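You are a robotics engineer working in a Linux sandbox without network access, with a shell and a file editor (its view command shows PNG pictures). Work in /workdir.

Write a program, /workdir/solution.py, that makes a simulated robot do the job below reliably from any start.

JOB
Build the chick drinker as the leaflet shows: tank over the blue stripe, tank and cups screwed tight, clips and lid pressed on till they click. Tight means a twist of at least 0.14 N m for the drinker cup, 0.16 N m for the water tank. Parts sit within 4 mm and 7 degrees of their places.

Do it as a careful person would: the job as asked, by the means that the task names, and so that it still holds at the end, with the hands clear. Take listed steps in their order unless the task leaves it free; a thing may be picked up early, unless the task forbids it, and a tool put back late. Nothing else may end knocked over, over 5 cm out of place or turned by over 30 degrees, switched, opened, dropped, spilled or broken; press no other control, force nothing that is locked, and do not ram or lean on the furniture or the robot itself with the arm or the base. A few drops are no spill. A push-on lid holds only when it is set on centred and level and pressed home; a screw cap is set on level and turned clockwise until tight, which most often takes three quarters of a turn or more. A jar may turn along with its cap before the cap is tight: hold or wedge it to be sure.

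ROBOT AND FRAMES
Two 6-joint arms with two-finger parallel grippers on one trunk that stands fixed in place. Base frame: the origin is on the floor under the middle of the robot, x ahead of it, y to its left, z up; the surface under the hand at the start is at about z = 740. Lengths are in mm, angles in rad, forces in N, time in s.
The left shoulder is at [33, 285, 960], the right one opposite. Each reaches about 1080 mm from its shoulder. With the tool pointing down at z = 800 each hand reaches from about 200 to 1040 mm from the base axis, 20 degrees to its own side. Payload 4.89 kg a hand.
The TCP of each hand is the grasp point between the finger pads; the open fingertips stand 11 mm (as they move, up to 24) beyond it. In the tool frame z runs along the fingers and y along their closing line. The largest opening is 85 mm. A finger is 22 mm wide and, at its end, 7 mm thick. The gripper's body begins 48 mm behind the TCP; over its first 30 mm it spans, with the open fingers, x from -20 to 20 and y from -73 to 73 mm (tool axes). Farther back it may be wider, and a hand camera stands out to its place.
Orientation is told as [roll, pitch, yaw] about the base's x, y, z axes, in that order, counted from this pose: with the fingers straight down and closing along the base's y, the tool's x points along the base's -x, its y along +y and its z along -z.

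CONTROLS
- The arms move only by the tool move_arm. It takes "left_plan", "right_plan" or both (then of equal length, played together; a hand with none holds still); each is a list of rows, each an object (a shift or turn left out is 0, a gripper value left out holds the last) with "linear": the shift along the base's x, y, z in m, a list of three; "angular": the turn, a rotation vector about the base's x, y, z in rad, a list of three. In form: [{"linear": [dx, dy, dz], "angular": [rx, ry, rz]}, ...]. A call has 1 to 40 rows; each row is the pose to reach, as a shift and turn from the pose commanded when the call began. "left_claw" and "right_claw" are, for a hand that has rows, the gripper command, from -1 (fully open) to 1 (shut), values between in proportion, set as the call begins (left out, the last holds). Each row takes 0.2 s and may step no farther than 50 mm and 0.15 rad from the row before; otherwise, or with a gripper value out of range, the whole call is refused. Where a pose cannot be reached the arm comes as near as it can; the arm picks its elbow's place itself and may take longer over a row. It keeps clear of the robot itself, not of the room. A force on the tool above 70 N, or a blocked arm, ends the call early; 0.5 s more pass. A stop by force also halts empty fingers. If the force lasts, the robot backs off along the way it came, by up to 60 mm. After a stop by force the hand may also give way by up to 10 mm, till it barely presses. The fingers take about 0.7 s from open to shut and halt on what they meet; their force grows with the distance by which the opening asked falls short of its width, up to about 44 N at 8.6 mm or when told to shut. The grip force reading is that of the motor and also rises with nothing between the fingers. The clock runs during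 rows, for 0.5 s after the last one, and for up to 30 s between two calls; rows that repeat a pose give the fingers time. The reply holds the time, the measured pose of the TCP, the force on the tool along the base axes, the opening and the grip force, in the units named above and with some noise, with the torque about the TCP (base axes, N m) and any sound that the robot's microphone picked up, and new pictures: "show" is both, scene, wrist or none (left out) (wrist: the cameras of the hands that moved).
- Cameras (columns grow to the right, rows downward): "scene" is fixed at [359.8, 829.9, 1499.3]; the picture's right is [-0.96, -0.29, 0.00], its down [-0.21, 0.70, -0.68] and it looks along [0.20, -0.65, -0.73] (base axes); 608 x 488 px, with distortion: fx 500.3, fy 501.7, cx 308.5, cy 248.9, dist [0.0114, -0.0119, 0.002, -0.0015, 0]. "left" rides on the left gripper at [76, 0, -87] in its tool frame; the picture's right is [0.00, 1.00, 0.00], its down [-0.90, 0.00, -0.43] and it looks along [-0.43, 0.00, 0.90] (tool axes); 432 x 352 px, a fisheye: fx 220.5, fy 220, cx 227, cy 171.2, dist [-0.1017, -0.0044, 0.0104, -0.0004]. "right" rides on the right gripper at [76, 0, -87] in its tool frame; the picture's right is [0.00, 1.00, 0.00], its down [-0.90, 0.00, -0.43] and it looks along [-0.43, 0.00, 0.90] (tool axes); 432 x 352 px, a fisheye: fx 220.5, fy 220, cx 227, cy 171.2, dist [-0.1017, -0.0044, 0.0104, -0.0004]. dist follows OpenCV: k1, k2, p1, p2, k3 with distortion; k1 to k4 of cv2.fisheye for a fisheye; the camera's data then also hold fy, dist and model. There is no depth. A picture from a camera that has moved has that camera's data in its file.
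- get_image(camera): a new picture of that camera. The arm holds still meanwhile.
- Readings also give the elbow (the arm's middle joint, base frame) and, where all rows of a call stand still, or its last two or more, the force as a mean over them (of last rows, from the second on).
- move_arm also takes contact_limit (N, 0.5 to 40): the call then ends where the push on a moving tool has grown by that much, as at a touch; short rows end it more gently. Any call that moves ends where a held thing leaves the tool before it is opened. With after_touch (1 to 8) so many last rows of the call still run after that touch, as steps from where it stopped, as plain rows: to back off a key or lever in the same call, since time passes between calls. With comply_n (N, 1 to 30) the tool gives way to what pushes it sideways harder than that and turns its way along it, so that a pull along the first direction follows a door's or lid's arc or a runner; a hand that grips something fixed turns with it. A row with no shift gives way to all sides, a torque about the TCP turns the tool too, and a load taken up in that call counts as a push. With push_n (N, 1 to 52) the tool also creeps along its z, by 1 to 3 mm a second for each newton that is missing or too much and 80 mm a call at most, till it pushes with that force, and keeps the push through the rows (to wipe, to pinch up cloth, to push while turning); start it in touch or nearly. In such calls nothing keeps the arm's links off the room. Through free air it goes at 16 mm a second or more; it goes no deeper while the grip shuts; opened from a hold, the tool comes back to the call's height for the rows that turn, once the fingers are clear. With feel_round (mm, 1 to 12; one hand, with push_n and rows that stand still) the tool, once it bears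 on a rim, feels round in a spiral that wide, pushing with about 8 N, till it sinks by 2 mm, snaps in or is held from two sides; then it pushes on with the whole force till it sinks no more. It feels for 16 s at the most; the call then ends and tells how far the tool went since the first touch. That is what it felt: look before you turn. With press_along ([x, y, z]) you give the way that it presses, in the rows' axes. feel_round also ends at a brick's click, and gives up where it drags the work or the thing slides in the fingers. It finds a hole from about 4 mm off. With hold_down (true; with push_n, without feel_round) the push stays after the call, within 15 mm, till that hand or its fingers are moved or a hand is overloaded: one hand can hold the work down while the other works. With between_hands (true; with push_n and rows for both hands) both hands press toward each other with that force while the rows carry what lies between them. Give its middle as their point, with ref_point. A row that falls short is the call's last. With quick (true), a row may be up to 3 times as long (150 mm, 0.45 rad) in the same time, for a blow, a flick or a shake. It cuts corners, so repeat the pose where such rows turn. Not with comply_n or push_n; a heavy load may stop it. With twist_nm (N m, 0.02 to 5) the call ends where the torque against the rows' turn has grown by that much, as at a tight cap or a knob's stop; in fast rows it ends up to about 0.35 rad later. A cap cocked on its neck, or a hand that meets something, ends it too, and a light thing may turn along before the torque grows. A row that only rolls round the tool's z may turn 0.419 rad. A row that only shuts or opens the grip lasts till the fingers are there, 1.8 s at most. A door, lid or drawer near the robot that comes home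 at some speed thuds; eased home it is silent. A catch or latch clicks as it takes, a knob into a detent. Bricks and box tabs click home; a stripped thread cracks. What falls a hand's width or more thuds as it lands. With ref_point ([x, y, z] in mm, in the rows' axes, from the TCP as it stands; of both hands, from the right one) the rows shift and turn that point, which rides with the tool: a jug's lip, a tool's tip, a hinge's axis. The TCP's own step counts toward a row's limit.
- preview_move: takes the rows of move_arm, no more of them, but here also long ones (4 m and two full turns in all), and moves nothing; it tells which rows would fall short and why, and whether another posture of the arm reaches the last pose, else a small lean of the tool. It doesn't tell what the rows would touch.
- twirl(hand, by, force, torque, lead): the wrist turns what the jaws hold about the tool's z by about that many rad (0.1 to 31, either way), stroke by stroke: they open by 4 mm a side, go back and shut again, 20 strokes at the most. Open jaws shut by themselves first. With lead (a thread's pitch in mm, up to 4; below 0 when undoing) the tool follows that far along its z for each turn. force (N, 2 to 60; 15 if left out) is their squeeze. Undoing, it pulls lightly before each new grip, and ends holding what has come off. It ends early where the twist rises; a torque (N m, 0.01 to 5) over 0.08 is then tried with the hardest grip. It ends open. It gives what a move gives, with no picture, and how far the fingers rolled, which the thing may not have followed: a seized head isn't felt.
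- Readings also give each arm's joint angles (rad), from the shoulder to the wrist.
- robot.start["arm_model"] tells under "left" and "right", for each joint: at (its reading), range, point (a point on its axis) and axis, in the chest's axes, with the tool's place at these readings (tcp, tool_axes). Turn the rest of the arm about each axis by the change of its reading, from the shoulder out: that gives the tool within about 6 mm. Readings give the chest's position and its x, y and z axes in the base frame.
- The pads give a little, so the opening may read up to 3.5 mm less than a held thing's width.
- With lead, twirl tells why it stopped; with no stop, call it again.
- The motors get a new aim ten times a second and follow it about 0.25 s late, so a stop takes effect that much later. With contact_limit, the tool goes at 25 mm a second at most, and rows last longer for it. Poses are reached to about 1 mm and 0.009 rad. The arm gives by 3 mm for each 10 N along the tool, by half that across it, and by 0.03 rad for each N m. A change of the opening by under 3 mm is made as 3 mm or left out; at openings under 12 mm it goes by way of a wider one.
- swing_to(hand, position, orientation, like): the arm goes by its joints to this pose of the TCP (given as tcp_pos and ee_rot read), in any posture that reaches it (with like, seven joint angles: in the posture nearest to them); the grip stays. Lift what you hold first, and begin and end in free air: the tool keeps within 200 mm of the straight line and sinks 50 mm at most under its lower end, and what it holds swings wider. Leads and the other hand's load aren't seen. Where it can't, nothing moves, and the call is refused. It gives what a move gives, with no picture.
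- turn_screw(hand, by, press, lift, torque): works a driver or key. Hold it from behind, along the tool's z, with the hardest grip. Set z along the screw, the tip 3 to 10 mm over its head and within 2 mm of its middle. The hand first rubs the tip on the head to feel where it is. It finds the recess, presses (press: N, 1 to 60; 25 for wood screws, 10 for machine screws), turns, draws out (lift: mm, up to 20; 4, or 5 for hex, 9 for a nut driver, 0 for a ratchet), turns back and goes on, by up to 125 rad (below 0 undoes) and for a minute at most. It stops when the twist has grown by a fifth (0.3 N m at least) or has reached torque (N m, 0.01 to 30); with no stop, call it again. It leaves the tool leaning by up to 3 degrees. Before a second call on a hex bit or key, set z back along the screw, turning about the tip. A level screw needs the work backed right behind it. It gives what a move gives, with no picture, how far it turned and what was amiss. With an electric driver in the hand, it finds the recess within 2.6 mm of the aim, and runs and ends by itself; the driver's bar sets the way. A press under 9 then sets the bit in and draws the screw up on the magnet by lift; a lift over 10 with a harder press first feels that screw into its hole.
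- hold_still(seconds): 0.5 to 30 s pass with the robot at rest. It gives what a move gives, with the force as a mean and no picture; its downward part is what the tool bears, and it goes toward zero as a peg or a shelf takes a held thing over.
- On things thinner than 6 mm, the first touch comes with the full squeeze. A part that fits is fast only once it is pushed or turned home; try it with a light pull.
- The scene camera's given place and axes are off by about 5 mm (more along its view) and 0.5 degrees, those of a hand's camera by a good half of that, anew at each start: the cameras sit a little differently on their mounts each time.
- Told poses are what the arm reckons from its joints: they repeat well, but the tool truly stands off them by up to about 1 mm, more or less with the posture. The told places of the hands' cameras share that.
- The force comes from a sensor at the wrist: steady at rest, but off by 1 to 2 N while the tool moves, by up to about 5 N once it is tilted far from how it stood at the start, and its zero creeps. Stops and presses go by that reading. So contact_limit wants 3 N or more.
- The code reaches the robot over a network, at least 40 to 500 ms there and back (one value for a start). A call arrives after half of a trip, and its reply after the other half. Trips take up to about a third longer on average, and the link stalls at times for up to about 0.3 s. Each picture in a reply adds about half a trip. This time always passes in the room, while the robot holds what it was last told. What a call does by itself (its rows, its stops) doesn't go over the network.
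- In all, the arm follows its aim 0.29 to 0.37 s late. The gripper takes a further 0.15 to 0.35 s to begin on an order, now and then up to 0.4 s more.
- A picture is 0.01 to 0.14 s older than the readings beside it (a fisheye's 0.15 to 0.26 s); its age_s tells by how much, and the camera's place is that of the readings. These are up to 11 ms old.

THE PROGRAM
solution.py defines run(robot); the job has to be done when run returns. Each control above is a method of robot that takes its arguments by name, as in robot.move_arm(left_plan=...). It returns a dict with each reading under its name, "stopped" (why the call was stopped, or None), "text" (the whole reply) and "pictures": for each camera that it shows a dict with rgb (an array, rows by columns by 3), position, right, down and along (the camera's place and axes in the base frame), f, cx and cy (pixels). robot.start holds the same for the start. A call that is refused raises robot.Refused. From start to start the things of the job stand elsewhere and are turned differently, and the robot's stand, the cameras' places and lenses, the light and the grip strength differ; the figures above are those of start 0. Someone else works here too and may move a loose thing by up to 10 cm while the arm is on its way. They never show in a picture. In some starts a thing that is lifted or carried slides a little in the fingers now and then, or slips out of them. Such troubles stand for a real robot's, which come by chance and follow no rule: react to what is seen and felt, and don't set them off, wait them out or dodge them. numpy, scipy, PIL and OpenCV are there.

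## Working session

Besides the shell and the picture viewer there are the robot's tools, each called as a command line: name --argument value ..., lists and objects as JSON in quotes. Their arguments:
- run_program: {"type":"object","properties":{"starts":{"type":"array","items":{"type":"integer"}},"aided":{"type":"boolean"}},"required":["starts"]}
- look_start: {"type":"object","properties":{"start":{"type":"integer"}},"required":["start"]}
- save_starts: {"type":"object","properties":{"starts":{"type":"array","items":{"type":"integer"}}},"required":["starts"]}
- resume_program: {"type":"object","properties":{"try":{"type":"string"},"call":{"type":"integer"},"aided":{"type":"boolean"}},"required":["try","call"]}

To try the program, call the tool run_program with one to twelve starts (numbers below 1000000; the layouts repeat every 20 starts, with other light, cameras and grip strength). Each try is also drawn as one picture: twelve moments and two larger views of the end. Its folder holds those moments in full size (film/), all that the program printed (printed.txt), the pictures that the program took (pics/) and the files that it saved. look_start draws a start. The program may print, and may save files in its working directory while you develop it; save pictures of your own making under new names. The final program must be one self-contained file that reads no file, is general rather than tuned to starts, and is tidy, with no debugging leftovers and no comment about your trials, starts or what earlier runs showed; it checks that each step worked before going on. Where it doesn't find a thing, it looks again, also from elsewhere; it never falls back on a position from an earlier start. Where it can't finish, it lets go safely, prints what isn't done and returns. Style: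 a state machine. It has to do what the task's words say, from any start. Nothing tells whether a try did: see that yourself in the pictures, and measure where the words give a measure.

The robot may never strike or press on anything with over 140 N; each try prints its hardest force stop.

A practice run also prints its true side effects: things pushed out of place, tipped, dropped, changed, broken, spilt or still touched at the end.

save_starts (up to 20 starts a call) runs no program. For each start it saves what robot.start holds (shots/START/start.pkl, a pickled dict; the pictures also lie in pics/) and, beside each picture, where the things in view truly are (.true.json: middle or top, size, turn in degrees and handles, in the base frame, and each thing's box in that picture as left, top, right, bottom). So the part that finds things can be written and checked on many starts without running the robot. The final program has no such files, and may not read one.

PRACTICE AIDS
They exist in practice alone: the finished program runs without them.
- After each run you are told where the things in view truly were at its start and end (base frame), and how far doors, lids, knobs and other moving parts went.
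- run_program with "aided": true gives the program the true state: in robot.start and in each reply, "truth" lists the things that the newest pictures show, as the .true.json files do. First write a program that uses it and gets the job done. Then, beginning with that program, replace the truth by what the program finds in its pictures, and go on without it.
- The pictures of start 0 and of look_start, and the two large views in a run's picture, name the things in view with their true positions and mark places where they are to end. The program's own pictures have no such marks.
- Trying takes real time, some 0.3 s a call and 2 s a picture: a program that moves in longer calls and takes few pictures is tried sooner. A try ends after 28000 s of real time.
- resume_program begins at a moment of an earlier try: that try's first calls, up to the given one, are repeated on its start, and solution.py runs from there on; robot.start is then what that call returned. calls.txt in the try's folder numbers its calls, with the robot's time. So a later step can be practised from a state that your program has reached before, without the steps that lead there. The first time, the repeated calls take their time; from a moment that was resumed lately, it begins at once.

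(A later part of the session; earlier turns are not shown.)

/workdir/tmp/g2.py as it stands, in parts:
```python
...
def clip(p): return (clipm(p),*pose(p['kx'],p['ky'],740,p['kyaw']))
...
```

```bash
cd /workdir; cat > tmp/lib1.py <<'E'
import numpy as np, cv2, pickle
from scipy.spatial.transform import Rotation as Rot
R0=np.diag([-1.,1.,-1.])
def rot(r=0,p=0,y=0): return Rot.from_euler('xyz',[r,p,y]).as_matrix()@R0
CAM=np.array([76.,0,-87])
LOG=open('log.txt','w')
def log(*a): print(*a,file=LOG,flush=True)
def claw(w): return float(np.clip(1-2*w/85.3,-1,1))
def tip(w): return float(np.interp(w,[0,21,42,64,85],[23.5,23.6,21.6,17.5,11]))
def brief(r,side,tag=''):
    g=lambda k:r.get(side+'_'+k)
    extra=[l for l in r['text'].split('\n') if not l.startswith(('left_','right_','chest','clock','left joints','right joints','stopped in row'))]
    log(tag,g('tcp_pos'),g('ee_rot'),'F',g('wrist_force'),'T',g('wrist_torque'),'w',g('gripper_width'),g('grasp_force'),'|',(r['stopped'] or '')[:70],'|',extra)
class Arm:
    def __init__(s,robot,side,st):
        s.r=robot; s.side=side; s.st=st; s.sync()
    def sync(s): s.cp=s.p; s.cR=s.R
    @property
    def p(s): return np.array(s.st['last'][s.side+'_tcp_pos'],float)
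    @property
    def R(s): return rot(*s.st['last'][s.side+'_ee_rot'])
    def go(s,p=None,R=None,w=None,step=45,astep=0.14,hold=0,tag=None,**kw):
        R=s.cR if R is None else R; p=s.cp if p is None else np.array(p,float)
        d=p-s.cp; a=Rot.from_matrix(R@s.cR.T).as_rotvec()
        n=max(1,int(np.ceil(max(np.linalg.norm(d)/step,np.linalg.norm(a)/astep))))
        rows=[{'linear':(d*k/n/1000).tolist(),'angular':(a*k/n).tolist()} for k in range(1,n+1)]
        kw[s.side+'_plan']=rows+[rows[-1]]*hold
        if w is not None: kw[s.side+'_claw']=claw(w)
        r=s.r.move_arm(**kw); s.st['last']=r
        s.cp,s.cR=p,R
        if r['stopped'] or 'push_n' in kw or np.linalg.norm(s.p-p)>3: s.cp=s.p
        if Rot.from_matrix(s.R@R.T).magnitude()>0.02: s.cR=s.R
        if tag: brief(r,s.side,tag)
        return r
    def up(s,z,**kw): return s.go([s.cp[0],s.cp[1],z],**kw)
    def yaw(s,y):
        y0=s.st['last'][s.side+'_ee_rot'][2]
        if abs(y-y0)>2.5: s.go(R=rot(0,0,(y+y0)/2))
    def fly(s,p,y,w=None,z=900):
        s.up(max(z,s.cp[2])); s.yaw(y); s.go([p[0],p[1],z],rot(0,0,y),w=w); return s.go(p)
    def pic(s,name=None):
        r=s.r.get_image(camera=s.side)
        p=r['pictures'][s.side]
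        if name: pickle.dump((p,r.get('truth'),s.p,s.R,s.st['last'][s.side+'_gripper_width']),open(name+'.pkl','wb'))
        s.truth=r.get('truth')
        return p
    def tell(s,name,pic=None):
        s.pic(pic)
        for t in s.truth or []:
            if name in t['name']: log('   truth',t)
E
cat tmp/lib1.py > solution.py; cat >> solution.py <<'E'
def run(robot):
    st={'last':robot.start}
    L=Arm(robot,'left',st); Rr=Arm(robot,'right',st)
    Rr.go([500,-450,1050])
    rad=np.radians
    L.fly([604,118,767],rad(-102.3),w=45); L.go(w=0,hold=4,tag='grip pipe')
    L.up(880,tag='lift'); L.pic('h_pipe')
    L.fly([734,180,850],rad(-90),z=880); L.pic('h_pipe2')
    L.up(815,step=3,contact_limit=5,tag='down')
    L.go(hold=5,push_n=10,tag='push')
    L.go(w=45,hold=3,tag='open'); L.up(900); L.tell('pipe')
    for (x,y,a),sy in (((565.5,538.5,-77),260),((505,416,70),100)):
        a=a+180 if a<0 else a
        L.fly([x,y,766],rad(a-180),w=65); L.go(w=0,hold=4,tag='grip clip'); L.up(880,tag='lift'); L.pic('h_clip%d'%sy)
        L.fly([734,sy,850],rad(-90),z=880); L.pic('h_clip%db'%sy)
        L.up(820,step=3,contact_limit=4,tag='down')
        for f in (8,16,25,32): L.go(hold=4,push_n=f,tag='push%d'%f)
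        L.go(w=65,hold=3,tag='open'); L.up(900); L.tell('clip')
    for (x,y,a),sg in (((492.5,535.5,-156),1),((849.5,399.5,-40),-1)):
        u=np.array([np.cos(rad(a)),np.sin(rad(a)),0])
        c=np.array([x,y,766])+u*10
        L.fly(c,rad(a+180),w=45); L.go(w=0,hold=4,tag='grip plug'); L.up(880,tag='lift'); L.pic('h_plug%d'%sg)
        L.fly([734,180+sg*(160+28+8),807+14],rad(-90*sg),z=880); L.pic('h_plug%db'%sg)
        L.go([734,180+sg*165,821],step=3,contact_limit=4,tag='in')
        for f in (8,16,25,32): L.go(hold=4,push_n=f,press_along=[0,-sg,0],tag='push%d'%f)
        L.go(w=45,hold=3,tag='open'); L.up(900); L.tell('plug')
    L.tell('stand')
E
cat > tmp/log.sh <<'E'
#!/bin/bash
cat $(ls -d /workdir/runs/* | tail -1)/log.txt
E
chmod +x tmp/log.sh
```

```text
(no output)
```

run_program --starts '[0]' --aided true

```text
start 0: the program ran to its end; ended at 143 s after 90 calls; force stops 0; side effects: none; picture: runs/007_start0/film.png
truly, at the start (base frame, mm): square pipe middle [605.0, 118.0, 755.0], turned -102.0 degrees; end plug middle [493.0, 536.0, 752.0], turned -156.0 degrees; end plug middle [850.0, 400.0, 752.0], turned -40.0 degrees; cup float middle [489.0, -236.0, 761.0], turned -19.0 degrees; cup float middle [456.0, -177.0, 761.0], turned 147.0 degrees; cup float middle [512.0, 47.0, 761.0], turned 167.0 degrees; tank strainer middle [774.0, -37.0, 760.0], turned -86.0 degrees; saddle clip middle [566.0, 539.0, 749.0], turned -77.0 degrees; saddle clip middle [506.0, 417.0, 749.0], turned 71.0 degrees; drinker cup middle [895.0, 20.0, 759.0], turned -5.0 degrees; drinker cup middle [896.0, -166.0, 759.0], turned 116.0 degrees; drinker cup middle [710.0, -173.0, 759.0], turned 72.0 degrees; water tank middle [773.0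, -310.0, 810.0], turned 59.0 degrees; tank lid middle [741.0, 440.0, 754.0], turned 132.0 degrees; drinker stand middle [735.0, 180.0, 779.0], turned -90.0 degrees
truly, at the end (base frame, mm): square pipe middle [735.0, 192.0, 811.0], turned -90.0 degrees; end plug middle [736.0, 356.0, 806.0], turned 89.0 degrees; end plug middle [725.0, -34.0, 752.0], turned -23.0 degrees; cup float middle [489.0, -236.0, 761.0], turned -19.0 degrees; cup float middle [456.0, -177.0, 761.0], turned 147.0 degrees; cup float middle [512.0, 47.0, 761.0], turned 167.0 degrees; tank strainer middle [706.0, -105.0, 760.0], turned -84.0 degrees; saddle clip middle [872.0, 290.0, 749.0], turned 84.0 degrees; saddle clip middle [736.0, 87.0, 814.0], turned 91.0 degrees; drinker cup middle [895.0, 20.0, 759.0], turned -5.0 degrees; drinker cup middle [896.0, -166.0, 759.0], turned 116.0 degrees; drinker cup middle [710.0, -173.0, 759.0], turned 72.0 degrees; water tank middle [773.0, -310.0, 810.0], turned 59.0 degrees; tank lid middle [741.0, 440.0, 754.0], turned 132.0 degrees; drinker stand middle [735.0, 160.0, 779.0], turned -90.0 degrees; leaflet middle [1042.0, 53.0, 873.0], turned -90.0 degrees
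```

```bash
cd /workdir; tmp/log.sh
```

```text
grip pipe [604.2, 118.0, 767.1] [0.002, 0.003, -1.786] F [-0.1, 0.0, 0.4] T [-0.13, 0.05, -0.01] w 22.0 43.9 |  | []
lift [603.2, 118.2, 879.4] [0.0, 0.003, -1.786] F [0.1, -0.1, -1.7] T [0.01, 0.02, 0.0] w 22.0 44.0 |  | []
down [734.4, 179.8, 823.1] [0.003, 0.004, -1.571] F [-0.3, -0.7, 0.2] T [-0.11, 0.01, 0.0] w 22.0 44.0 | stopped in row 12 (left hand): the force on the tool changed by as muc | []
push [734.4, 179.8, 823.0] [0.005, 0.004, -1.571] F [0.7, -0.2, 7.5] T [0.3, 0.03, -0.18] w 22.0 43.9 |  | []
open [734.4, 179.7, 823.2] [0.003, 0.004, -1.571] F [-0.1, -0.2, -0.1] T [0.03, -0.01, 0.01] w 45.2 0.0 |  | []
   truth {'name': 'square pipe', 'centre': [735.0, 180.0, 811.0], 'size': [320.0, 28.0, 30.0], 'yaw': -90.0, 'tilt': 0, 'foot_top_z': [796.0, 826.0]}
grip clip [565.7, 538.5, 766.2] [0.003, 0.004, -1.346] F [-0.5, -0.2, 0.0] T [0.03, -0.07, 0.02] w 44.7 43.6 |  | []
lift [565.8, 538.5, 879.9] [0.003, 0.004, -1.346] F [-0.1, -0.1, -0.9] T [0.0, 0.0, 0.01] w 44.7 42.9 |  | []
down [734.7, 259.8, 830.9] [0.0, 0.002, -1.569] F [-0.6, 0.2, 1.7] T [0.0, 0.0, 0.01] w 44.7 43.1 | stopped in row 9 (left hand): the force on the tool changed by as much | []
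push8 [734.8, 259.8, 830.8] [0.0, 0.002, -1.569] F [-1.8, 0.6, 6.8] T [0.0, 0.02, 0.01] w 44.7 43.7 |  | []
push16 [734.5, 259.9, 829.7] [0.004, 0.003, -1.569] F [-4.9, 1.9, 12.8] T [0.05, -0.02, 0.0] w 44.7 43.5 |  | ['heard: snap']
push25 [734.5, 259.9, 829.7] [0.005, 0.003, -1.569] F [-6.7, 1.0, 23.5] T [0.07, 0.09, 0.0] w 44.7 43.9 |  | []
push32 [734.5, 259.9, 829.7] [0.005, 0.003, -1.569] F [-8.8, 1.7, 31.6] T [0.04, 0.15, 0.0] w 44.7 44.4 |  | []
open [734.4, 259.9, 829.7] [0.007, 0.005, -1.569] F [0.0, 0.1, -0.2] T [-0.02, 0.02, 0.01] w 64.7 0.0 |  | []
   truth {'name': 'saddle clip', 'centre': [735.0, 260.0, 814.0], 'size': [14.0, 45.0, 19.0], 'yaw': -90.0, 'tilt': 0, 'foot_top_z': [804.0, 823.0]}
   truth {'name': 'saddle clip', 'centre': [506.0, 417.0, 749.0], 'size': [14.0, 45.0, 19.0], 'yaw': 71.0, 'tilt': 0, 'foot_top_z': [740.0, 759.0]}
grip clip [505.4, 415.7, 765.8] [-0.002, 0.004, -1.92] F [-0.4, 0.2, 0.3] T [-0.04, -0.06, 0.01] w 44.7 43.5 |  | []
lift [504.7, 415.6, 880.0] [-0.002, 0.004, -1.92] F [0.2, 0.4, -0.5] T [-0.06, 0.03, -0.01] w 44.7 42.9 |  | []
down [734.6, 99.4, 830.8] [0.0, -0.002, -1.573] F [-0.1, 0.0, 1.4] T [-0.01, 0.02, 0.01] w 44.7 43.5 | stopped in row 9 (left hand): the force on the tool changed by as much | []
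push8 [734.9, 99.3, 830.7] [0.002, -0.002, -1.573] F [-1.3, 0.4, 8.2] T [0.03, 0.03, 0.0] w 44.7 43.8 |  | []
push16 [734.9, 99.4, 830.5] [0.003, -0.005, -1.572] F [-3.2, -0.7, 15.8] T [-0.01, 0.06, 0.0] w 44.7 43.9 |  | []
push25 [734.6, 99.1, 829.7] [0.003, -0.002, -1.572] F [-6.4, 0.2, 25.7] T [0.08, 0.07, 0.0] w 44.7 43.8 |  | ['heard: snap']
push32 [734.7, 99.1, 829.7] [0.003, -0.002, -1.572] F [-7.4, 0.9, 31.5] T [0.08, 0.19, 0.0] w 44.7 43.2 |  | []
open [734.6, 99.0, 829.8] [0.003, 0.0, -1.572] F [-0.6, 0.3, 0.2] T [-0.06, -0.09, 0.01] w 64.7 0.1 |  | []
   truth {'name': 'saddle clip', 'centre': [735.0, 260.0, 814.0], 'size': [14.0, 45.0, 19.0], 'yaw': -90.0, 'tilt': 0, 'foot_top_z': [804.0, 823.0]}
   truth {'name': 'saddle clip', 'centre': [735.0, 100.0, 814.0], 'size': [14.0, 45.0, 19.0], 'yaw': 90.0, 'tilt': 0, 'foot_top_z': [804.0, 823.0]}
grip plug [483.5, 531.0, 766.4] [0.0, 0.004, 0.42] F [-0.2, 0.2, 0.1] T [-0.04, -0.02, 0.01] w 24.1 44.2 |  | []
lift [483.7, 531.1, 880.0] [0.0, 0.005, 0.42] F [-0.5, -0.2, -1.3] T [0.01, -0.08, 0.0] w 24.1 43.6 |  | []
in [734.7, 351.6, 821.2] [0.003, 0.003, -1.574] F [-0.3, 1.4, -0.3] T [-0.05, -0.04, -0.01] w 24.1 43.7 | stopped in row 11 (left hand): the force on the tool changed by as muc | []
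push8 [734.2, 351.6, 821.2] [0.003, 0.007, -1.573] F [0.2, 6.9, -0.3] T [-0.01, -0.03, 0.01] w 24.1 44.3 |  | []
push16 [734.7, 351.4, 821.4] [0.003, 0.012, -1.572] F [-0.6, 17.4, -0.4] T [0.05, -0.06, -0.06] w 24.1 43.7 |  | []
push25 [735.0, 344.7, 821.6] [0.0, 0.009, -1.571] F [-0.4, 14.8, -1.0] T [0.08, -0.01, -0.07] w 24.1 43.6 |  | []
push32 [734.9, 331.8, 821.8] [0.0, 0.009, -1.571] F [-0.7, 15.6, -1.1] T [-0.01, -0.07, -0.05] w 24.1 43.8 |  | []
open [735.0, 332.1, 821.8] [0.0, 0.01, -1.571] F [-0.7, 0.7, -0.4] T [-0.09, -0.09, 0.0] w 44.7 0.2 |  | []
   truth {'name': 'end plug', 'centre': [736.0, 322.0, 807.0], 'size': [36.0, 24.0, 24.0], 'yaw': 90.0, 'tilt': 3, 'foot_top_z': [794.0, 819.0]}
   truth {'name': 'end plug', 'centre': [850.0, 400.0, 752.0], 'size': [36.0, 24.0, 24.0], 'yaw': -40.0, 'tilt': 0, 'foot_top_z': [740.0, 764.0]}
grip plug [857.5, 393.3, 766.6] [0.002, 0.0, 2.445] F [-0.2, 0.2, 0.2] T [-0.03, -0.04, 0.01] w 24.1 43.5 |  | []
lift [857.2, 393.4, 880.7] [0.002, -0.002, 2.445] F [0.0, 0.1, -0.9] T [-0.01, 0.0, -0.01] w 24.1 44.1 |  | []
in [734.7, -16.2, 823.7] [-0.004, 0.002, 1.569] F [-0.8, 0.9, 2.9] T [0.07, -0.03, 0.03] w 24.1 43.7 | stopped in row 3 (left hand): the force on the tool changed by as much | []
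push8 [734.4, -13.4, 824.3] [-0.005, 0.005, 1.569] F [-0.9, -5.1, 6.5] T [0.02, -0.02, 0.03] w 24.1 43.5 |  | []
push16 [734.5, -6.4, 826.0] [-0.007, 0.005, 1.569] F [-1.1, -7.5, 8.7] T [0.11, -0.06, 0.02] w 24.1 43.6 |  | []
push25 [733.9, 6.5, 826.6] [-0.009, 0.007, 1.567] F [0.0, -9.5, 10.5] T [0.1, -0.08, 0.01] w 24.1 43.1 |  | []
push32 [733.8, 21.1, 828.8] [-0.009, 0.01, 1.565] F [-0.2, -16.4, 13.1] T [0.06, -0.07, 0.01] w 24.1 43.8 |  | []
open [734.2, 21.2, 831.2] [-0.011, 0.005, 1.567] F [-0.4, 0.0, 0.1] T [0.0, -0.05, -0.01] w 44.7 0.1 |  | []
   truth {'name': 'end plug', 'centre': [736.0, 356.0, 806.0], 'size': [36.0, 24.0, 24.0], 'yaw': 89.0, 'tilt': 3, 'foot_top_z': [794.0, 819.0]}
   truth {'name': 'end plug', 'centre': [725.0, -34.0, 752.0], 'size': [36.0, 24.0, 24.0], 'yaw': -23.0, 'tilt': 0, 'foot_top_z': [740.0, 764.0]}
   truth {'name': 'drinker stand', 'centre': [735.0, 160.0, 779.0], 'size': [300.0, 100.0, 78.0], 'yaw': -90.0, 'tilt': 0, 'foot_top_z': [740.0, 818.0]}
```

View /workdir/runs/007_start0/film.png

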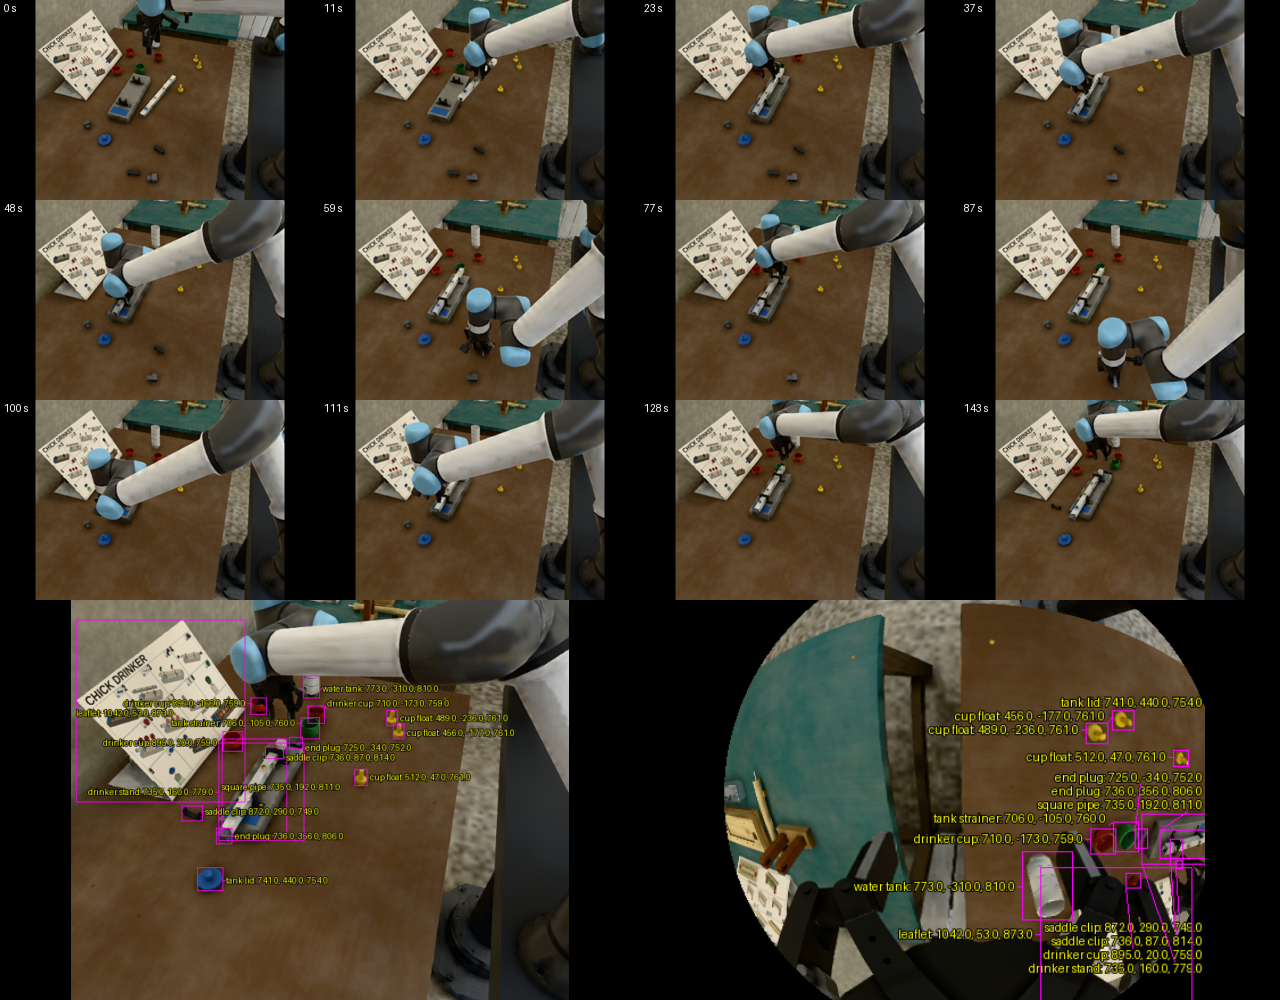

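```bash
cd /workdir; cat runs/007_start0/calls.txt | sed -n '48,92p' | tr '\n' ';'; ls runs/007_start0/pics runs/007_start0/film | tr '\n' ' '
```

```text
48 74.9 s move_arm;49 76.6 s move_arm;50 79.4 s move_arm;51 80.6 s move_arm;52 80.8 s get_image;53 81.8 s move_arm;54 85.5 s move_arm;55 86.9 s move_arm;56 89.4 s move_arm;57 90.8 s move_arm;58 90.9 s get_image;59 91.9 s move_arm;60 95.6 s move_arm;61 96.8 s move_arm;62 96.9 s get_image;63 99.8 s move_arm;64 101.6 s move_arm;65 103.3 s move_arm;66 105.1 s move_arm;67 106.8 s move_arm;68 109.4 s move_arm;69 110.6 s move_arm;70 110.7 s get_image;71 111.7 s move_arm;72 115.5 s move_arm;73 119.2 s move_arm;74 120.5 s move_arm;75 122.9 s move_arm;76 124.3 s move_arm;77 124.4 s get_image;78 125.4 s move_arm;79 128.1 s move_arm;80 129.3 s move_arm;81 129.4 s get_image;82 130.7 s move_arm;83 132.4 s move_arm;84 134.2 s move_arm;85 135.9 s move_arm;86 137.7 s move_arm;87 141.0 s move_arm;88 142.2 s move_arm;89 142.3 s get_image;90 142.4 s get_image;runs/007_start0/film: 00_0s.png 01_11s.png 02_23s.png 03_37s.png 04_48s.png 05_59s.png 06_77s.png 07_87s.png 08_100s.png 09_111s.png 10_128s.png 11_143s.png  runs/007_start0/pics: 000_left.json 000_left.png 000_right.json 000_right.png 000_scene.json 000_scene.png 009_left.json 009_left.png 013_left.json 013_left.png 020_left.json 020_left.png 027_left.json 027_left.png 032_left.json 032_left.png 042_left.json 042_left.png 050_left.json 050_left.png 055_left.json 055_left.png 065_left.json 065_left.png 073_left.json 073_left.png 078_left.json 078_left.png 088_left.json 088_left.png 097_left.json 097_left.png 102_left.json 102_left.png 111_left.json 111_left.png 112_left.json 112_left.png 
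```

```bash
cd /workdir; cat tmp/lib1.py > solution.py; cat >> solution.py <<'E'
def run(robot):
    st={'last':robot.hold_still(seconds=0.5)}
    L=Arm(robot,'left',st); Rr=Arm(robot,'right',st)
    rad=np.radians
    for (x,y,a),sg in (((492.5,535.5,-156),1),):
        u=np.array([np.cos(rad(a)),np.sin(rad(a)),0])
        c=np.array([x,y,766])+u*10
        L.fly(c,rad(a+180),w=45); L.go(w=0,hold=4,tag='grip plug'); L.up(880,tag='lift')
        L.fly([734.3,180+sg*(160+28+8),807+14],rad(-90*sg),z=880)
        Rr.fly([702,55,815],rad(90),w=0); Rr.up(790,step=3,contact_limit=4,tag='R touch')
        Rr.go(hold=5,push_n=40,hold_down=True,tag='R hold')
        for y in (360,356,354,353,352,351.5): L.go([734.3,y,821],step=3,hold=1,tag='in')
        for f in (8,16,22,26,30): L.go(hold=4,push_n=f,press_along=[0,-sg,0],tag='push%d'%f)
        p=L.p
        for d in (1,2,3,4,6): L.go(p+[0,d,0],hold=2,tag='pull')
        L.go(hold=6,push_n=10,press_along=[0,-sg,0],tag='push')
        L.go(w=45,hold=3,tag='open'); L.up(900); L.tell('plug'); L.tell('stand');L.tell('pipe')
    Rr.up(900); Rr.go([500,-450,1050])
    L.fly([734.5,260,829.7],rad(-90),w=65); L.go(w=0,hold=4,tag='grip clip')
    for z in (830.5,831,831.5,832,833,834,835,836,838,840): L.up(z,hold=2,tag='pull clip')
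    L.tell('clip')
E
```

```text
(no output)
```

resume_program --try "runs/007_start0" --call 52 --aided true

```text
start 0: the program ran to its end; ended at 165 s after 53 calls; force stops 0; side effects: drink clip0 is still touched; picture: runs/008_start0/film.png
truly, at the start (base frame, mm): square pipe middle [605.0, 118.0, 755.0], turned -102.0 degrees; end plug middle [493.0, 536.0, 752.0], turned -156.0 degrees; end plug middle [850.0, 400.0, 752.0], turned -40.0 degrees; cup float middle [489.0, -236.0, 761.0], turned -19.0 degrees; cup float middle [456.0, -177.0, 761.0], turned 147.0 degrees; cup float middle [512.0, 47.0, 761.0], turned 167.0 degrees; tank strainer middle [774.0, -37.0, 760.0], turned -86.0 degrees; saddle clip middle [566.0, 539.0, 749.0], turned -77.0 degrees; saddle clip middle [506.0, 417.0, 749.0], turned 71.0 degrees; drinker cup middle [895.0, 20.0, 759.0], turned -5.0 degrees; drinker cup middle [896.0, -166.0, 759.0], turned 116.0 degrees; drinker cup middle [710.0, -173.0, 759.0], turned 72.0 degrees; water tank middle [773.0, -310.0, 810.0], turned 59.0 degrees; tank lid middle [741.0, 440.0, 754.0], turned 132.0 degrees; drinker stand middle [735.0, 180.0, 779.0], turned -90.0 degrees
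truly, at the end (base frame, mm): square pipe middle [736.0, 179.0, 811.0], turned -90.0 degrees; end plug middle [735.0, 342.0, 807.0], turned 90.0 degrees; end plug middle [850.0, 400.0, 752.0], turned -40.0 degrees; cup float middle [489.0, -236.0, 761.0], turned -19.0 degrees; cup float middle [456.0, -177.0, 761.0], turned 147.0 degrees; cup float middle [512.0, 47.0, 761.0], turned 167.0 degrees; tank strainer middle [774.0, -37.0, 760.0], turned -86.0 degrees; saddle clip middle [736.0, 259.0, 824.0], turned -90.0 degrees; drinker cup middle [895.0, 20.0, 759.0], turned -5.0 degrees; drinker cup middle [896.0, -166.0, 759.0], turned 116.0 degrees; drinker cup middle [710.0, -173.0, 759.0], turned 72.0 degrees; water tank middle [773.0, -310.0, 810.0], turned 59.0 degrees; tank lid middle [741.0, 440.0, 754.0], turned 132.0 degrees; drinker stand middle [736.0, 180.0, 779.0], turned -90.0 degrees; leaflet middle [1042.0, 53.0, 873.0], turned -90.0 degrees
```

```bash
cd /workdir; tmp/log.sh
```

```text
grip plug [483.3, 531.1, 766.2] [-0.003, 0.0, 0.422] F [-0.4, 0.1, 0.0] T [-0.01, -0.05, 0.02] w 24.1 43.7 |  | []
lift [483.2, 530.9, 880.5] [-0.003, 0.0, 0.422] F [-0.1, 0.4, -0.7] T [-0.06, -0.02, 0.01] w 24.1 44.0 |  | []
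R touch [702.1, 54.9, 803.3] [0.0, 0.002, 1.567] F [-0.1, -0.6, 0.7] T [0.07, -0.03, 0.02] w 0.0 33.8 | stopped in row 7 (right hand): the force on the tool changed by as muc | []
R hold [702.0, 54.9, 803.1] [-0.003, 0.002, 1.569] F [-10.9, -7.5, 40.4] T [-0.09, 0.19, -0.01] w 0.0 34.0 |  | []
in [733.7, 359.3, 821.8] [-0.005, 0.006, -1.569] F [-0.3, 1.3, -3.0] T [-0.02, -0.01, 0.0] w 24.1 43.9 |  | []
in [734.0, 356.0, 822.0] [-0.005, 0.004, -1.569] F [-0.4, 1.5, -3.2] T [-0.04, -0.03, 0.01] w 24.1 44.0 |  | []
in [733.7, 353.8, 821.9] [-0.005, 0.004, -1.569] F [-0.5, 1.4, -3.2] T [-0.06, -0.05, 0.0] w 24.1 43.9 |  | []
in [734.2, 353.1, 822.0] [-0.005, 0.004, -1.569] F [-0.5, 1.5, -3.2] T [-0.06, -0.03, 0.0] w 24.1 43.6 |  | []
in [734.0, 352.0, 821.7] [-0.005, 0.006, -1.569] F [-0.9, 2.9, -3.1] T [-0.02, -0.01, -0.03] w 24.1 43.7 |  | []
in [734.1, 352.0, 821.7] [-0.005, 0.006, -1.569] F [-0.6, 3.1, -3.2] T [-0.05, -0.01, -0.03] w 24.1 44.1 |  | []
push8 [734.1, 351.9, 821.8] [-0.005, 0.007, -1.569] F [0.3, 7.0, -3.4] T [-0.04, -0.01, -0.03] w 24.1 43.4 |  | []
push16 [734.2, 351.8, 821.9] [-0.005, 0.012, -1.567] F [-0.7, 17.5, -3.3] T [0.06, -0.01, -0.08] w 24.1 43.7 |  | []
push22 [734.2, 351.7, 821.8] [-0.003, 0.014, -1.567] F [0.3, 21.1, -1.6] T [0.03, 0.0, -0.08] w 24.1 43.9 |  | []
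push26 [734.4, 351.6, 821.9] [-0.005, 0.018, -1.567] F [-0.8, 26.1, -3.1] T [0.08, -0.01, -0.1] w 24.1 43.6 |  | []
push30 [734.4, 351.5, 821.9] [-0.003, 0.018, -1.567] F [-0.2, 29.3, -1.5] T [0.1, -0.04, -0.11] w 24.1 43.9 |  | []
pull [734.4, 351.5, 821.9] [-0.003, 0.018, -1.567] F [-0.1, 29.2, -1.4] T [0.09, -0.02, -0.1] w 24.1 43.4 |  | []
pull [734.8, 351.6, 821.7] [-0.005, 0.016, -1.567] F [-1.0, 26.2, -1.1] T [0.07, -0.04, -0.1] w 24.1 43.8 |  | []
pull [734.8, 351.6, 821.7] [-0.005, 0.016, -1.567] F [-0.3, 23.7, -3.0] T [0.06, -0.03, -0.09] w 24.1 44.1 |  | []
pull [734.7, 351.6, 821.6] [-0.003, 0.014, -1.568] F [-0.1, 20.8, -1.4] T [0.05, -0.04, -0.07] w 24.1 43.8 |  | []
pull [734.1, 351.6, 821.8] [-0.004, 0.005, -1.567] F [0.7, 4.1, -3.4] T [-0.02, -0.02, 0.02] w 24.1 44.0 |  | []
push [733.9, 351.5, 821.8] [-0.003, 0.009, -1.567] F [1.2, 9.8, -3.3] T [0.02, -0.05, 0.01] w 24.1 43.8 |  | []
open [734.4, 348.6, 821.8] [0.0, 0.0, -1.567] F [-0.4, 0.2, -0.8] T [-0.05, -0.05, 0.0] w 44.7 0.0 |  | []
   truth {'name': 'end plug', 'centre': [734.0, 342.0, 807.0], 'size': [36.0, 24.0, 24.0], 'yaw': 90.0, 'tilt': 3, 'foot_top_z': [794.0, 819.0]}
   truth {'name': 'end plug', 'centre': [850.0, 400.0, 752.0], 'size': [36.0, 24.0, 24.0], 'yaw': -40.0, 'tilt': 0, 'foot_top_z': [740.0, 764.0]}
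   truth {'name': 'drinker stand', 'centre': [735.0, 180.0, 779.0], 'size': [300.0, 100.0, 78.0], 'yaw': -90.0, 'tilt': 0, 'foot_top_z': [740.0, 818.0]}
   truth {'name': 'square pipe', 'centre': [735.0, 179.0, 811.0], 'size': [320.0, 28.0, 30.0], 'yaw': -90.0, 'tilt': 0, 'foot_top_z': [796.0, 826.0]}
grip clip [734.9, 260.4, 829.5] [-0.005, 0.0, -1.567] F [-0.6, 0.2, -0.1] T [0.0, -0.1, 0.02] w 44.7 43.6 |  | []
pull clip [734.9, 260.4, 829.6] [-0.005, 0.0, -1.567] F [-0.5, -0.1, 0.0] T [0.02, -0.1, 0.03] w 44.7 43.6 |  | []
pull clip [734.9, 260.4, 829.6] [-0.005, 0.0, -1.567] F [-0.3, 0.0, -2.9] T [-0.01, -0.06, 0.03] w 44.7 44.2 |  | []
pull clip [734.9, 260.4, 829.6] [-0.007, 0.0, -1.567] F [-0.8, -0.1, -3.0] T [0.01, -0.07, 0.02] w 44.7 43.5 |  | []
pull clip [734.9, 260.4, 829.6] [-0.007, 0.0, -1.567] F [-0.8, -0.2, -6.0] T [0.01, -0.09, 0.03] w 44.7 43.4 |  | []
pull clip [734.9, 260.4, 829.6] [-0.007, 0.0, -1.567] F [-0.9, -0.2, -9.1] T [0.0, -0.09, 0.03] w 44.7 43.7 |  | []
pull clip [735.1, 259.8, 838.0] [-0.005, 0.0, -1.568] F [0.0, 0.3, -0.5] T [-0.03, 0.01, 0.01] w 44.7 43.3 |  | ['heard: pop']
pull clip [735.1, 260.0, 834.8] [-0.005, 0.0, -1.568] F [-0.1, -0.1, -0.6] T [0.02, -0.05, 0.01] w 44.7 43.6 |  | []
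pull clip [735.2, 260.0, 836.0] [-0.005, 0.0, -1.568] F [-0.4, 0.0, -0.5] T [0.0, -0.05, 0.0] w 44.7 44.0 |  | []
pull clip [734.8, 260.0, 837.8] [-0.005, 0.0, -1.568] F [-0.3, 0.2, -0.8] T [-0.01, -0.03, 0.0] w 44.7 43.1 |  | []
pull clip [735.0, 259.8, 839.7] [-0.005, 0.0, -1.568] F [-0.2, 0.0, -0.7] T [0.0, -0.02, -0.01] w 44.7 44.1 |  | []
   truth {'name': 'saddle clip', 'centre': [736.0, 259.0, 824.0], 'size': [14.0, 45.0, 19.0], 'yaw': -90.0, 'tilt': 0, 'foot_top_z': [814.0, 833.0]}
   truth {'name': 'saddle clip', 'centre': [736.0, 100.0, 814.0], 'size': [14.0, 45.0, 19.0], 'yaw': 90.0, 'tilt': 0, 'foot_top_z': [804.0, 823.0]}
```

```bash
cd /workdir; cat tmp/lib1.py > solution.py; cat >> solution.py <<'E'
def run(robot):
    st={'last':robot.hold_still(seconds=0.5)}
    L=Arm(robot,'left',st); Rr=Arm(robot,'right',st)
    rad=np.radians
    L.up(950); L.go([450,550,1000],rot())
    def tw(A,**k):
        st['last']=r=robot.twirl(hand=A.side,**k); brief(r,A.side,'twirl'); A.sync()
    for i,((x,y),sy) in enumerate((((710,-173),60),((896,-166),140))):
        Rr.fly([x,y,780],0,w=70,z=880); Rr.go(w=0,hold=4,tag='grip cup'); Rr.up(900,tag='lift'); Rr.pic('h_cup%d'%i)
        Rr.fly([735,sy,875],0,z=900); Rr.pic('h_cup%db'%i)
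        Rr.up(850,step=3,contact_limit=3,tag='down')
        Rr.go(hold=4,push_n=5,tag='push'); Rr.tell('cup')
        if i==0:
            for k in range(12):
                Rr.go(R=rot(0,0,-0.25*(k+1)),hold=1,push_n=4,twist_nm=0.2,tag='turn')
                if st['last']['stopped']: break
            Rr.tell('cup')
            Rr.go(w=62,hold=3,tag='open'); Rr.go(R=rot(0,0,0),astep=0.4); Rr.go(R=rot(0,0,2.5),astep=0.4); Rr.go(w=0,hold=4,tag='grip')
            for k in range(20):
                Rr.go(R=rot(0,0,2.5-0.25*(k+1)),hold=1,push_n=4,twist_nm=0.2,tag='turn')
                if st['last']['stopped']: break
            Rr.go(w=62,hold=3,tag='open')
        else:
            tw(Rr,by=12,force=20,torque=0.2,lead=2)
        Rr.up(900); Rr.tell('cup')
E
```

```text
(no output)
```

resume_program --try "runs/007_start0" --call 52 --aided true

```text
start 0: the program ran to its end; ended at 238 s after 73 calls; force stops 0; side effects: none; picture: runs/009_start0/film.png
truly, at the start (base frame, mm): square pipe middle [605.0, 118.0, 755.0], turned -102.0 degrees; end plug middle [493.0, 536.0, 752.0], turned -156.0 degrees; end plug middle [850.0, 400.0, 752.0], turned -40.0 degrees; cup float middle [489.0, -236.0, 761.0], turned -19.0 degrees; cup float middle [456.0, -177.0, 761.0], turned 147.0 degrees; cup float middle [512.0, 47.0, 761.0], turned 167.0 degrees; tank strainer middle [774.0, -37.0, 760.0], turned -86.0 degrees; saddle clip middle [566.0, 539.0, 749.0], turned -77.0 degrees; saddle clip middle [506.0, 417.0, 749.0], turned 71.0 degrees; drinker cup middle [895.0, 20.0, 759.0], turned -5.0 degrees; drinker cup middle [896.0, -166.0, 759.0], turned 116.0 degrees; drinker cup middle [710.0, -173.0, 759.0], turned 72.0 degrees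; water tank middle [773.0, -310.0, 810.0], turned 59.0 degrees; tank lid middle [741.0, 440.0, 754.0], turned 132.0 degrees; drinker stand middle [735.0, 180.0, 779.0], turned -90.0 degrees
truly, at the end (base frame, mm): square pipe middle [735.0, 180.0, 811.0], turned -90.0 degrees; end plug middle [493.0, 536.0, 752.0], turned -156.0 degrees; end plug middle [850.0, 400.0, 752.0], turned -40.0 degrees; cup float middle [512.0, 47.0, 761.0], turned 167.0 degrees; tank strainer middle [774.0, -37.0, 760.0], turned -86.0 degrees; saddle clip middle [735.0, 260.0, 814.0], turned -90.0 degrees; saddle clip middle [735.0, 100.0, 814.0], turned 90.0 degrees; drinker cup middle [895.0, 20.0, 759.0], turned -5.0 degrees; drinker cup middle [735.0, 140.0, 839.0], turned 149.0 degrees; drinker cup middle [735.0, 60.0, 840.0], turned -4.0 degrees; water tank middle [773.0, -310.0, 810.0], turned 59.0 degrees; tank lid middle [741.0, 440.0, 754.0], turned 132.0 degrees; drinker stand middle [735.0, 180.0, 779.0], turned -90.0 degrees; leaflet middle [1042.0, 53.0, 873.0], turned -90.0 degrees
```

```bash
cd /workdir; tmp/log.sh | grep -v "'foot_top_z': \[740"
```

```text
grip cup [710.1, -172.6, 780.1] [0.0, 0.0, 0.0] F [-0.1, 0.4, 0.0] T [-0.08, -0.02, 0.01] w 49.3 42.8 |  | []
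lift [710.0, -172.7, 899.7] [0.0, 0.0, 0.0] F [0.1, -0.7, -0.5] T [0.09, 0.0, -0.01] w 49.3 43.1 |  | []
down [735.5, 59.8, 862.5] [-0.002, 0.0, 0.0] F [0.0, 0.8, 0.0] T [-0.13, 0.01, 0.01] w 49.3 43.2 | stopped in row 6 (right hand): the force on the tool changed by as muc | []
push [735.5, 59.8, 862.5] [-0.002, 0.0, 0.0] F [-0.4, 0.0, 3.6] T [-0.09, 0.07, 0.02] w 49.3 43.2 |  | []
   truth {'name': 'drinker cup', 'centre': [735.0, 60.0, 842.0], 'size': [50.0, 50.0, 38.0], 'yaw': 73.0, 'tilt': 0, 'foot_top_z': [822.0, 861.0]}
turn [735.5, 59.7, 862.4] [-0.004, 0.0, -0.246] F [-0.4, -0.5, 3.1] T [-0.02, 0.13, 0.01] w 49.3 43.3 |  | []
turn [735.6, 59.6, 862.4] [-0.003, 0.0, -0.496] F [-1.0, -0.7, 3.4] T [-0.01, 0.04, 0.04] w 49.3 43.7 |  | []
turn [735.6, 59.5, 862.3] [-0.004, 0.0, -0.75] F [-1.1, -0.1, 3.9] T [-0.1, 0.01, 0.05] w 49.3 43.3 |  | []
turn [735.5, 59.6, 862.3] [-0.005, -0.002, -0.996] F [-1.1, -2.8, 4.0] T [-0.04, 0.0, 0.03] w 49.3 43.3 |  | []
turn [735.4, 59.4, 862.2] [-0.004, 0.0, -1.252] F [-0.2, -1.1, 4.0] T [0.04, 0.11, 0.03] w 49.3 43.5 |  | []
turn [735.4, 59.4, 862.1] [-0.003, 0.0, -1.499] F [0.0, -1.0, 4.0] T [0.01, 0.17, 0.02] w 49.3 42.9 |  | []
turn [735.0, 59.4, 862.1] [0.0, 0.0, -1.75] F [0.1, 0.2, 3.9] T [-0.07, 0.12, 0.02] w 49.3 43.7 |  | []
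turn [734.6, 59.7, 862.0] [-0.002, 0.0, -2.0] F [-0.7, -0.6, 3.5] T [0.05, 0.03, 0.03] w 49.3 43.3 |  | []
turn [734.6, 59.8, 862.0] [-0.003, 0.0, -2.251] F [-0.3, -0.5, 3.6] T [0.02, 0.05, 0.03] w 49.3 43.3 |  | []
turn [734.5, 59.9, 861.9] [-0.003, 0.0, -2.497] F [-0.8, -0.5, 3.6] T [0.01, -0.04, 0.03] w 49.3 43.2 |  | []
turn [735.0, 59.8, 861.9] [-0.005, -0.002, -2.608] F [-1.4, 1.4, 3.8] T [-0.09, 0.11, 0.03] w 49.3 43.0 |  | ['right hand out of reach, approached as far as the arm can: row 1 (row 1: joint 6 at its end (1 is at the shoulder); short by 0.0 mm and 0.0 rad)']
turn [734.9, 59.7, 861.9] [-0.005, 0.0, -2.608] F [-0.2, 2.3, 3.5] T [-0.13, 0.09, 0.03] w 49.3 42.9 |  | ['right hand out of reach, approached as far as the arm can: row 1 (row 1: joint 6 at its end (1 is at the shoulder); short by 0.0 mm and 0.122 rad)']
   truth {'name': 'drinker cup', 'centre': [735.0, 60.0, 841.0], 'size': [50.0, 50.0, 38.0], 'yaw': -77.0, 'tilt': 0, 'foot_top_z': [822.0, 860.0]}
open [734.8, 59.8, 862.0] [-0.003, 0.0, -2.61] F [0.3, 0.5, -0.1] T [-0.12, 0.02, -0.01] w 62.1 0.1 |  | []
grip [735.5, 58.6, 860.1] [0.006, 0.0, 2.492] F [0.4, 0.5, 0.1] T [-0.07, 0.09, 0.01] w 49.6 43.3 |  | []
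turn [735.3, 58.3, 860.0] [0.005, 0.0, 2.241] F [-0.3, -1.0, 3.5] T [0.02, 0.07, 0.04] w 49.6 43.3 |  | []
turn [735.2, 58.2, 859.9] [0.005, 0.0, 1.993] F [-0.4, -0.9, 2.9] T [0.0, 0.09, 0.04] w 49.6 43.1 |  | []
turn [735.5, 58.3, 859.9] [0.007, 0.0, 1.741] F [-1.9, -1.8, 3.6] T [-0.02, 0.09, 0.04] w 49.6 42.8 |  | []
turn [735.3, 58.2, 859.8] [0.005, 0.0, 1.489] F [-0.2, 0.0, 3.1] T [-0.11, 0.1, 0.05] w 49.6 43.3 |  | []
turn [735.0, 58.3, 859.7] [0.005, 0.0, 1.241] F [-0.7, -0.1, 3.0] T [-0.06, -0.01, 0.04] w 49.6 43.2 |  | []
turn [735.3, 58.6, 859.7] [0.007, 0.0, 0.99] F [-2.1, -0.7, 4.6] T [-0.1, 0.06, 0.04] w 49.6 43.2 |  | []
turn [735.0, 58.7, 859.6] [0.005, 0.0, 0.738] F [-1.1, -0.4, 4.3] T [-0.04, -0.06, 0.03] w 49.6 43.4 |  | []
turn [734.8, 58.9, 859.5] [0.005, -0.002, 0.49] F [0.2, -0.8, 3.4] T [0.04, 0.13, 0.02] w 49.6 43.5 |  | []
turn [734.8, 59.1, 859.5] [0.007, 0.002, 0.239] F [-3.2, 0.9, 3.9] T [-0.03, 0.09, 0.05] w 49.6 43.5 |  | []
turn [734.6, 59.5, 859.6] [0.007, 0.0, -0.007] F [-0.4, 2.2, 4.0] T [-0.07, 0.09, 0.03] w 49.6 43.5 |  | []
turn [734.6, 59.7, 859.6] [0.007, 0.0, -0.257] F [-0.5, 1.6, 4.0] T [0.0, 0.07, 0.02] w 49.6 43.9 |  | []
turn [734.7, 59.9, 859.5] [0.006, 0.0, -0.51] F [-1.2, 1.5, 5.8] T [-0.05, 0.04, 0.03] w 49.6 43.8 |  | []
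turn [734.8, 60.2, 859.4] [0.005, 0.0, -0.756] F [0.1, 2.0, 3.6] T [-0.05, 0.14, 0.04] w 49.6 43.0 |  | []
turn [735.0, 60.3, 859.4] [0.005, 0.0, -1.005] F [-0.3, 2.3, 2.5] T [-0.07, 0.09, 0.05] w 49.6 43.4 |  | []
turn [735.3, 60.3, 859.3] [0.005, 0.002, -1.257] F [-0.8, 1.7, 4.1] T [-0.01, 0.03, 0.02] w 49.6 43.8 |  | []
turn [735.6, 60.3, 859.1] [0.005, 0.002, -1.506] F [-1.3, 2.1, 5.6] T [-0.11, 0.0, 0.04] w 49.6 43.5 |  | []
turn [735.5, 60.1, 859.1] [0.007, 0.002, -1.757] F [-0.2, 1.8, 3.1] T [0.01, 0.08, 0.02] w 49.6 43.9 |  | []
turn [735.6, 59.9, 859.0] [0.007, 0.003, -2.007] F [1.2, 3.3, 4.7] T [-0.13, 0.02, 0.03] w 49.6 43.1 |  | []
turn [735.9, 59.5, 859.0] [0.007, 0.005, -2.259] F [1.4, 3.1, 2.3] T [-0.04, 0.02, 0.02] w 49.6 43.4 |  | []
turn [736.2, 59.3, 858.9] [0.005, 0.005, -2.51] F [1.4, 2.5, 3.3] T [0.03, 0.0, 0.04] w 49.6 43.6 |  | []
open [736.2, 59.4, 859.0] [0.004, 0.002, -2.51] F [-0.2, -0.5, -0.1] T [0.08, -0.01, 0.01] w 62.3 0.0 |  | []
   truth {'name': 'drinker cup', 'centre': [735.0, 59.0, 840.0], 'size': [50.0, 50.0, 38.0], 'yaw': -4.0, 'tilt': 0, 'foot_top_z': [821.0, 859.0]}
grip cup [895.2, -166.5, 777.7] [0.005, 0.004, -0.01] F [-0.2, 0.0, -0.7] T [-0.01, -0.03, 0.01] w 49.9 43.9 |  | []
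lift [894.8, -166.7, 897.2] [0.005, 0.005, -0.01] F [-0.2, -0.1, -1.0] T [0.0, -0.04, 0.0] w 49.9 43.7 |  | []
down [734.8, 140.0, 860.5] [0.003, 0.004, -0.01] F [-0.7, -0.4, 0.2] T [0.0, -0.06, 0.0] w 50.5 43.8 | stopped in row 8 (right hand): the force on the tool changed by as muc | []
push [734.8, 140.0, 860.4] [0.003, 0.002, -0.01] F [-1.5, -0.7, 3.6] T [-0.05, -0.05, 0.0] w 50.5 43.7 |  | []
   truth {'name': 'drinker cup', 'centre': [736.0, 141.0, 842.0], 'size': [50.0, 50.0, 38.0], 'yaw': 116.0, 'tilt': 1, 'foot_top_z': [822.0, 861.0]}
   truth {'name': 'drinker cup', 'centre': [736.0, 61.0, 840.0], 'size': [50.0, 50.0, 38.0], 'yaw': -4.0, 'tilt': 0, 'foot_top_z': [821.0, 859.0]}
twirl [735.6, 140.0, 858.8] [0.007, -0.005, 0.566] F [-0.4, 0.2, -0.7] T [-0.03, -0.07, 0.02] w 73.9 0.1 |  | ['fingers rolled: 12.008', 'strokes: 6']
   truth {'name': 'drinker cup', 'centre': [735.0, 140.0, 839.0], 'size': [50.0, 50.0, 38.0], 'yaw': 149.0, 'tilt': 0, 'foot_top_z': [820.0, 858.0]}
   truth {'name': 'drinker cup', 'centre': [735.0, 60.0, 840.0], 'size': [50.0, 50.0, 38.0], 'yaw': -4.0, 'tilt': 0, 'foot_top_z': [821.0, 859.0]}
```

```bash
cd /workdir; tail -3 runs/009_start0/calls.txt; cat tmp/lib1.py > solution.py; cat >> solution.py <<'E'
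def run(robot):
    st={'last':robot.hold_still(seconds=0.5)}
    L=Arm(robot,'left',st); Rr=Arm(robot,'right',st)
    rad=np.radians
    def tw(A,**k):
        st['last']=r=robot.twirl(hand=A.side,**k); brief(r,A.side,'twirl'); A.sync()
    Rr.fly([735,140,860],0.0,w=62)
    tw(Rr,by=25,force=20,torque=0.2,lead=1.25); Rr.tell('cup')
    Rr.go(w=0,hold=4,tag='grip'); y=st['last']['right_ee_rot'][2]
    for k in range(8):
        Rr.go(R=rot(0,0,y-0.02*(k+1)),hold=2,tag='turn')
    Rr.go(w=62,hold=3,tag='open'); Rr.up(900); Rr.tell('cup')
    Rr.fly([735,60,860],0.0,w=62)
    tw(Rr,by=25,force=20,torque=0.2,lead=1.25); Rr.up(900); Rr.tell('cup')
    for (x,y),sy,dx in (((512,47),60,0),((489,-236),140,2.5)):
        Rr.fly([x,y,790],0,w=35); Rr.go(w=0,hold=4,tag='grip float'); Rr.up(930,tag='lift'); Rr.pic('h_float%d'%sy)
        Rr.fly([735+dx,sy,910],0,z=930); Rr.pic('h_float%db'%sy)
        Rr.up(870,step=3,contact_limit=3,tag='down')
        Rr.go(hold=4,push_n=6,feel_round=4,tag='feel'); Rr.tell('float')
        Rr.go(hold=4,push_n=20,tag='push');
        Rr.go(w=25,hold=3,tag='open'); Rr.up(930); Rr.tell('float','float%d'%sy)
    Rr.fly([773,-310,872],0,w=75,z=930); Rr.go(w=0,hold=4,tag='grip tank'); Rr.up(930,tag='lift'); Rr.pic('h_tank')
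    Rr.fly([600,0,880],0,z=930); Rr.up(865,step=3,contact_limit=3,tag='down'); Rr.go(w=75,hold=3); Rr.up(950); Rr.go([450,-550,1000])
    L.fly([600,0,872],0,w=75,z=950); L.go(w=0,hold=4,tag='grip tank'); L.up(1030)
    L.fly([734.5,302,975],0,z=1030); L.pic('h_tankb')
    L.up(940,step=3,contact_limit=3,tag='down'); L.go(hold=4,push_n=5,tag='push'); L.tell('tank')
    tw(L,by=31,force=20,torque=0.22,lead=1.25); L.up(1030); L.tell('tank','tank_on')
    L.fly([774,-37,782],0,w=75,z=1030); L.go(w=0,hold=4,tag='grip strainer'); L.up(1030); L.pic('h_str')
    L.fly([734.5,302,1010],0,z=1030); L.pic('h_strb')
    L.up(965,step=3,contact_limit=3,tag='down'); L.go(hold=4,push_n=5,tag='push');L.go(hold=4,push_n=20,tag='push'); L.go(w=70,hold=3); L.up(1040); L.tell('strainer','str_on')
    L.fly([741,440,778],0,w=40,z=1040); L.go(w=0,hold=4,tag='grip lid'); L.up(1040); L.pic('h_lid')
    L.fly([734.5,302,1030],0,z=1040); L.pic('h_lidb')
    L.up(990,step=3,contact_limit=3,tag='down')
    for f in (6,10,14,18,22,26): L.go(hold=4,push_n=f,tag='push%d'%f)
    L.go(w=40,hold=3); L.up(1080); L.tell('lid','lid_on'); L.tell('clip')
E
```

```text
123 236.5 s twirl
124 237.5 s move_arm
125 237.6 s get_image
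```

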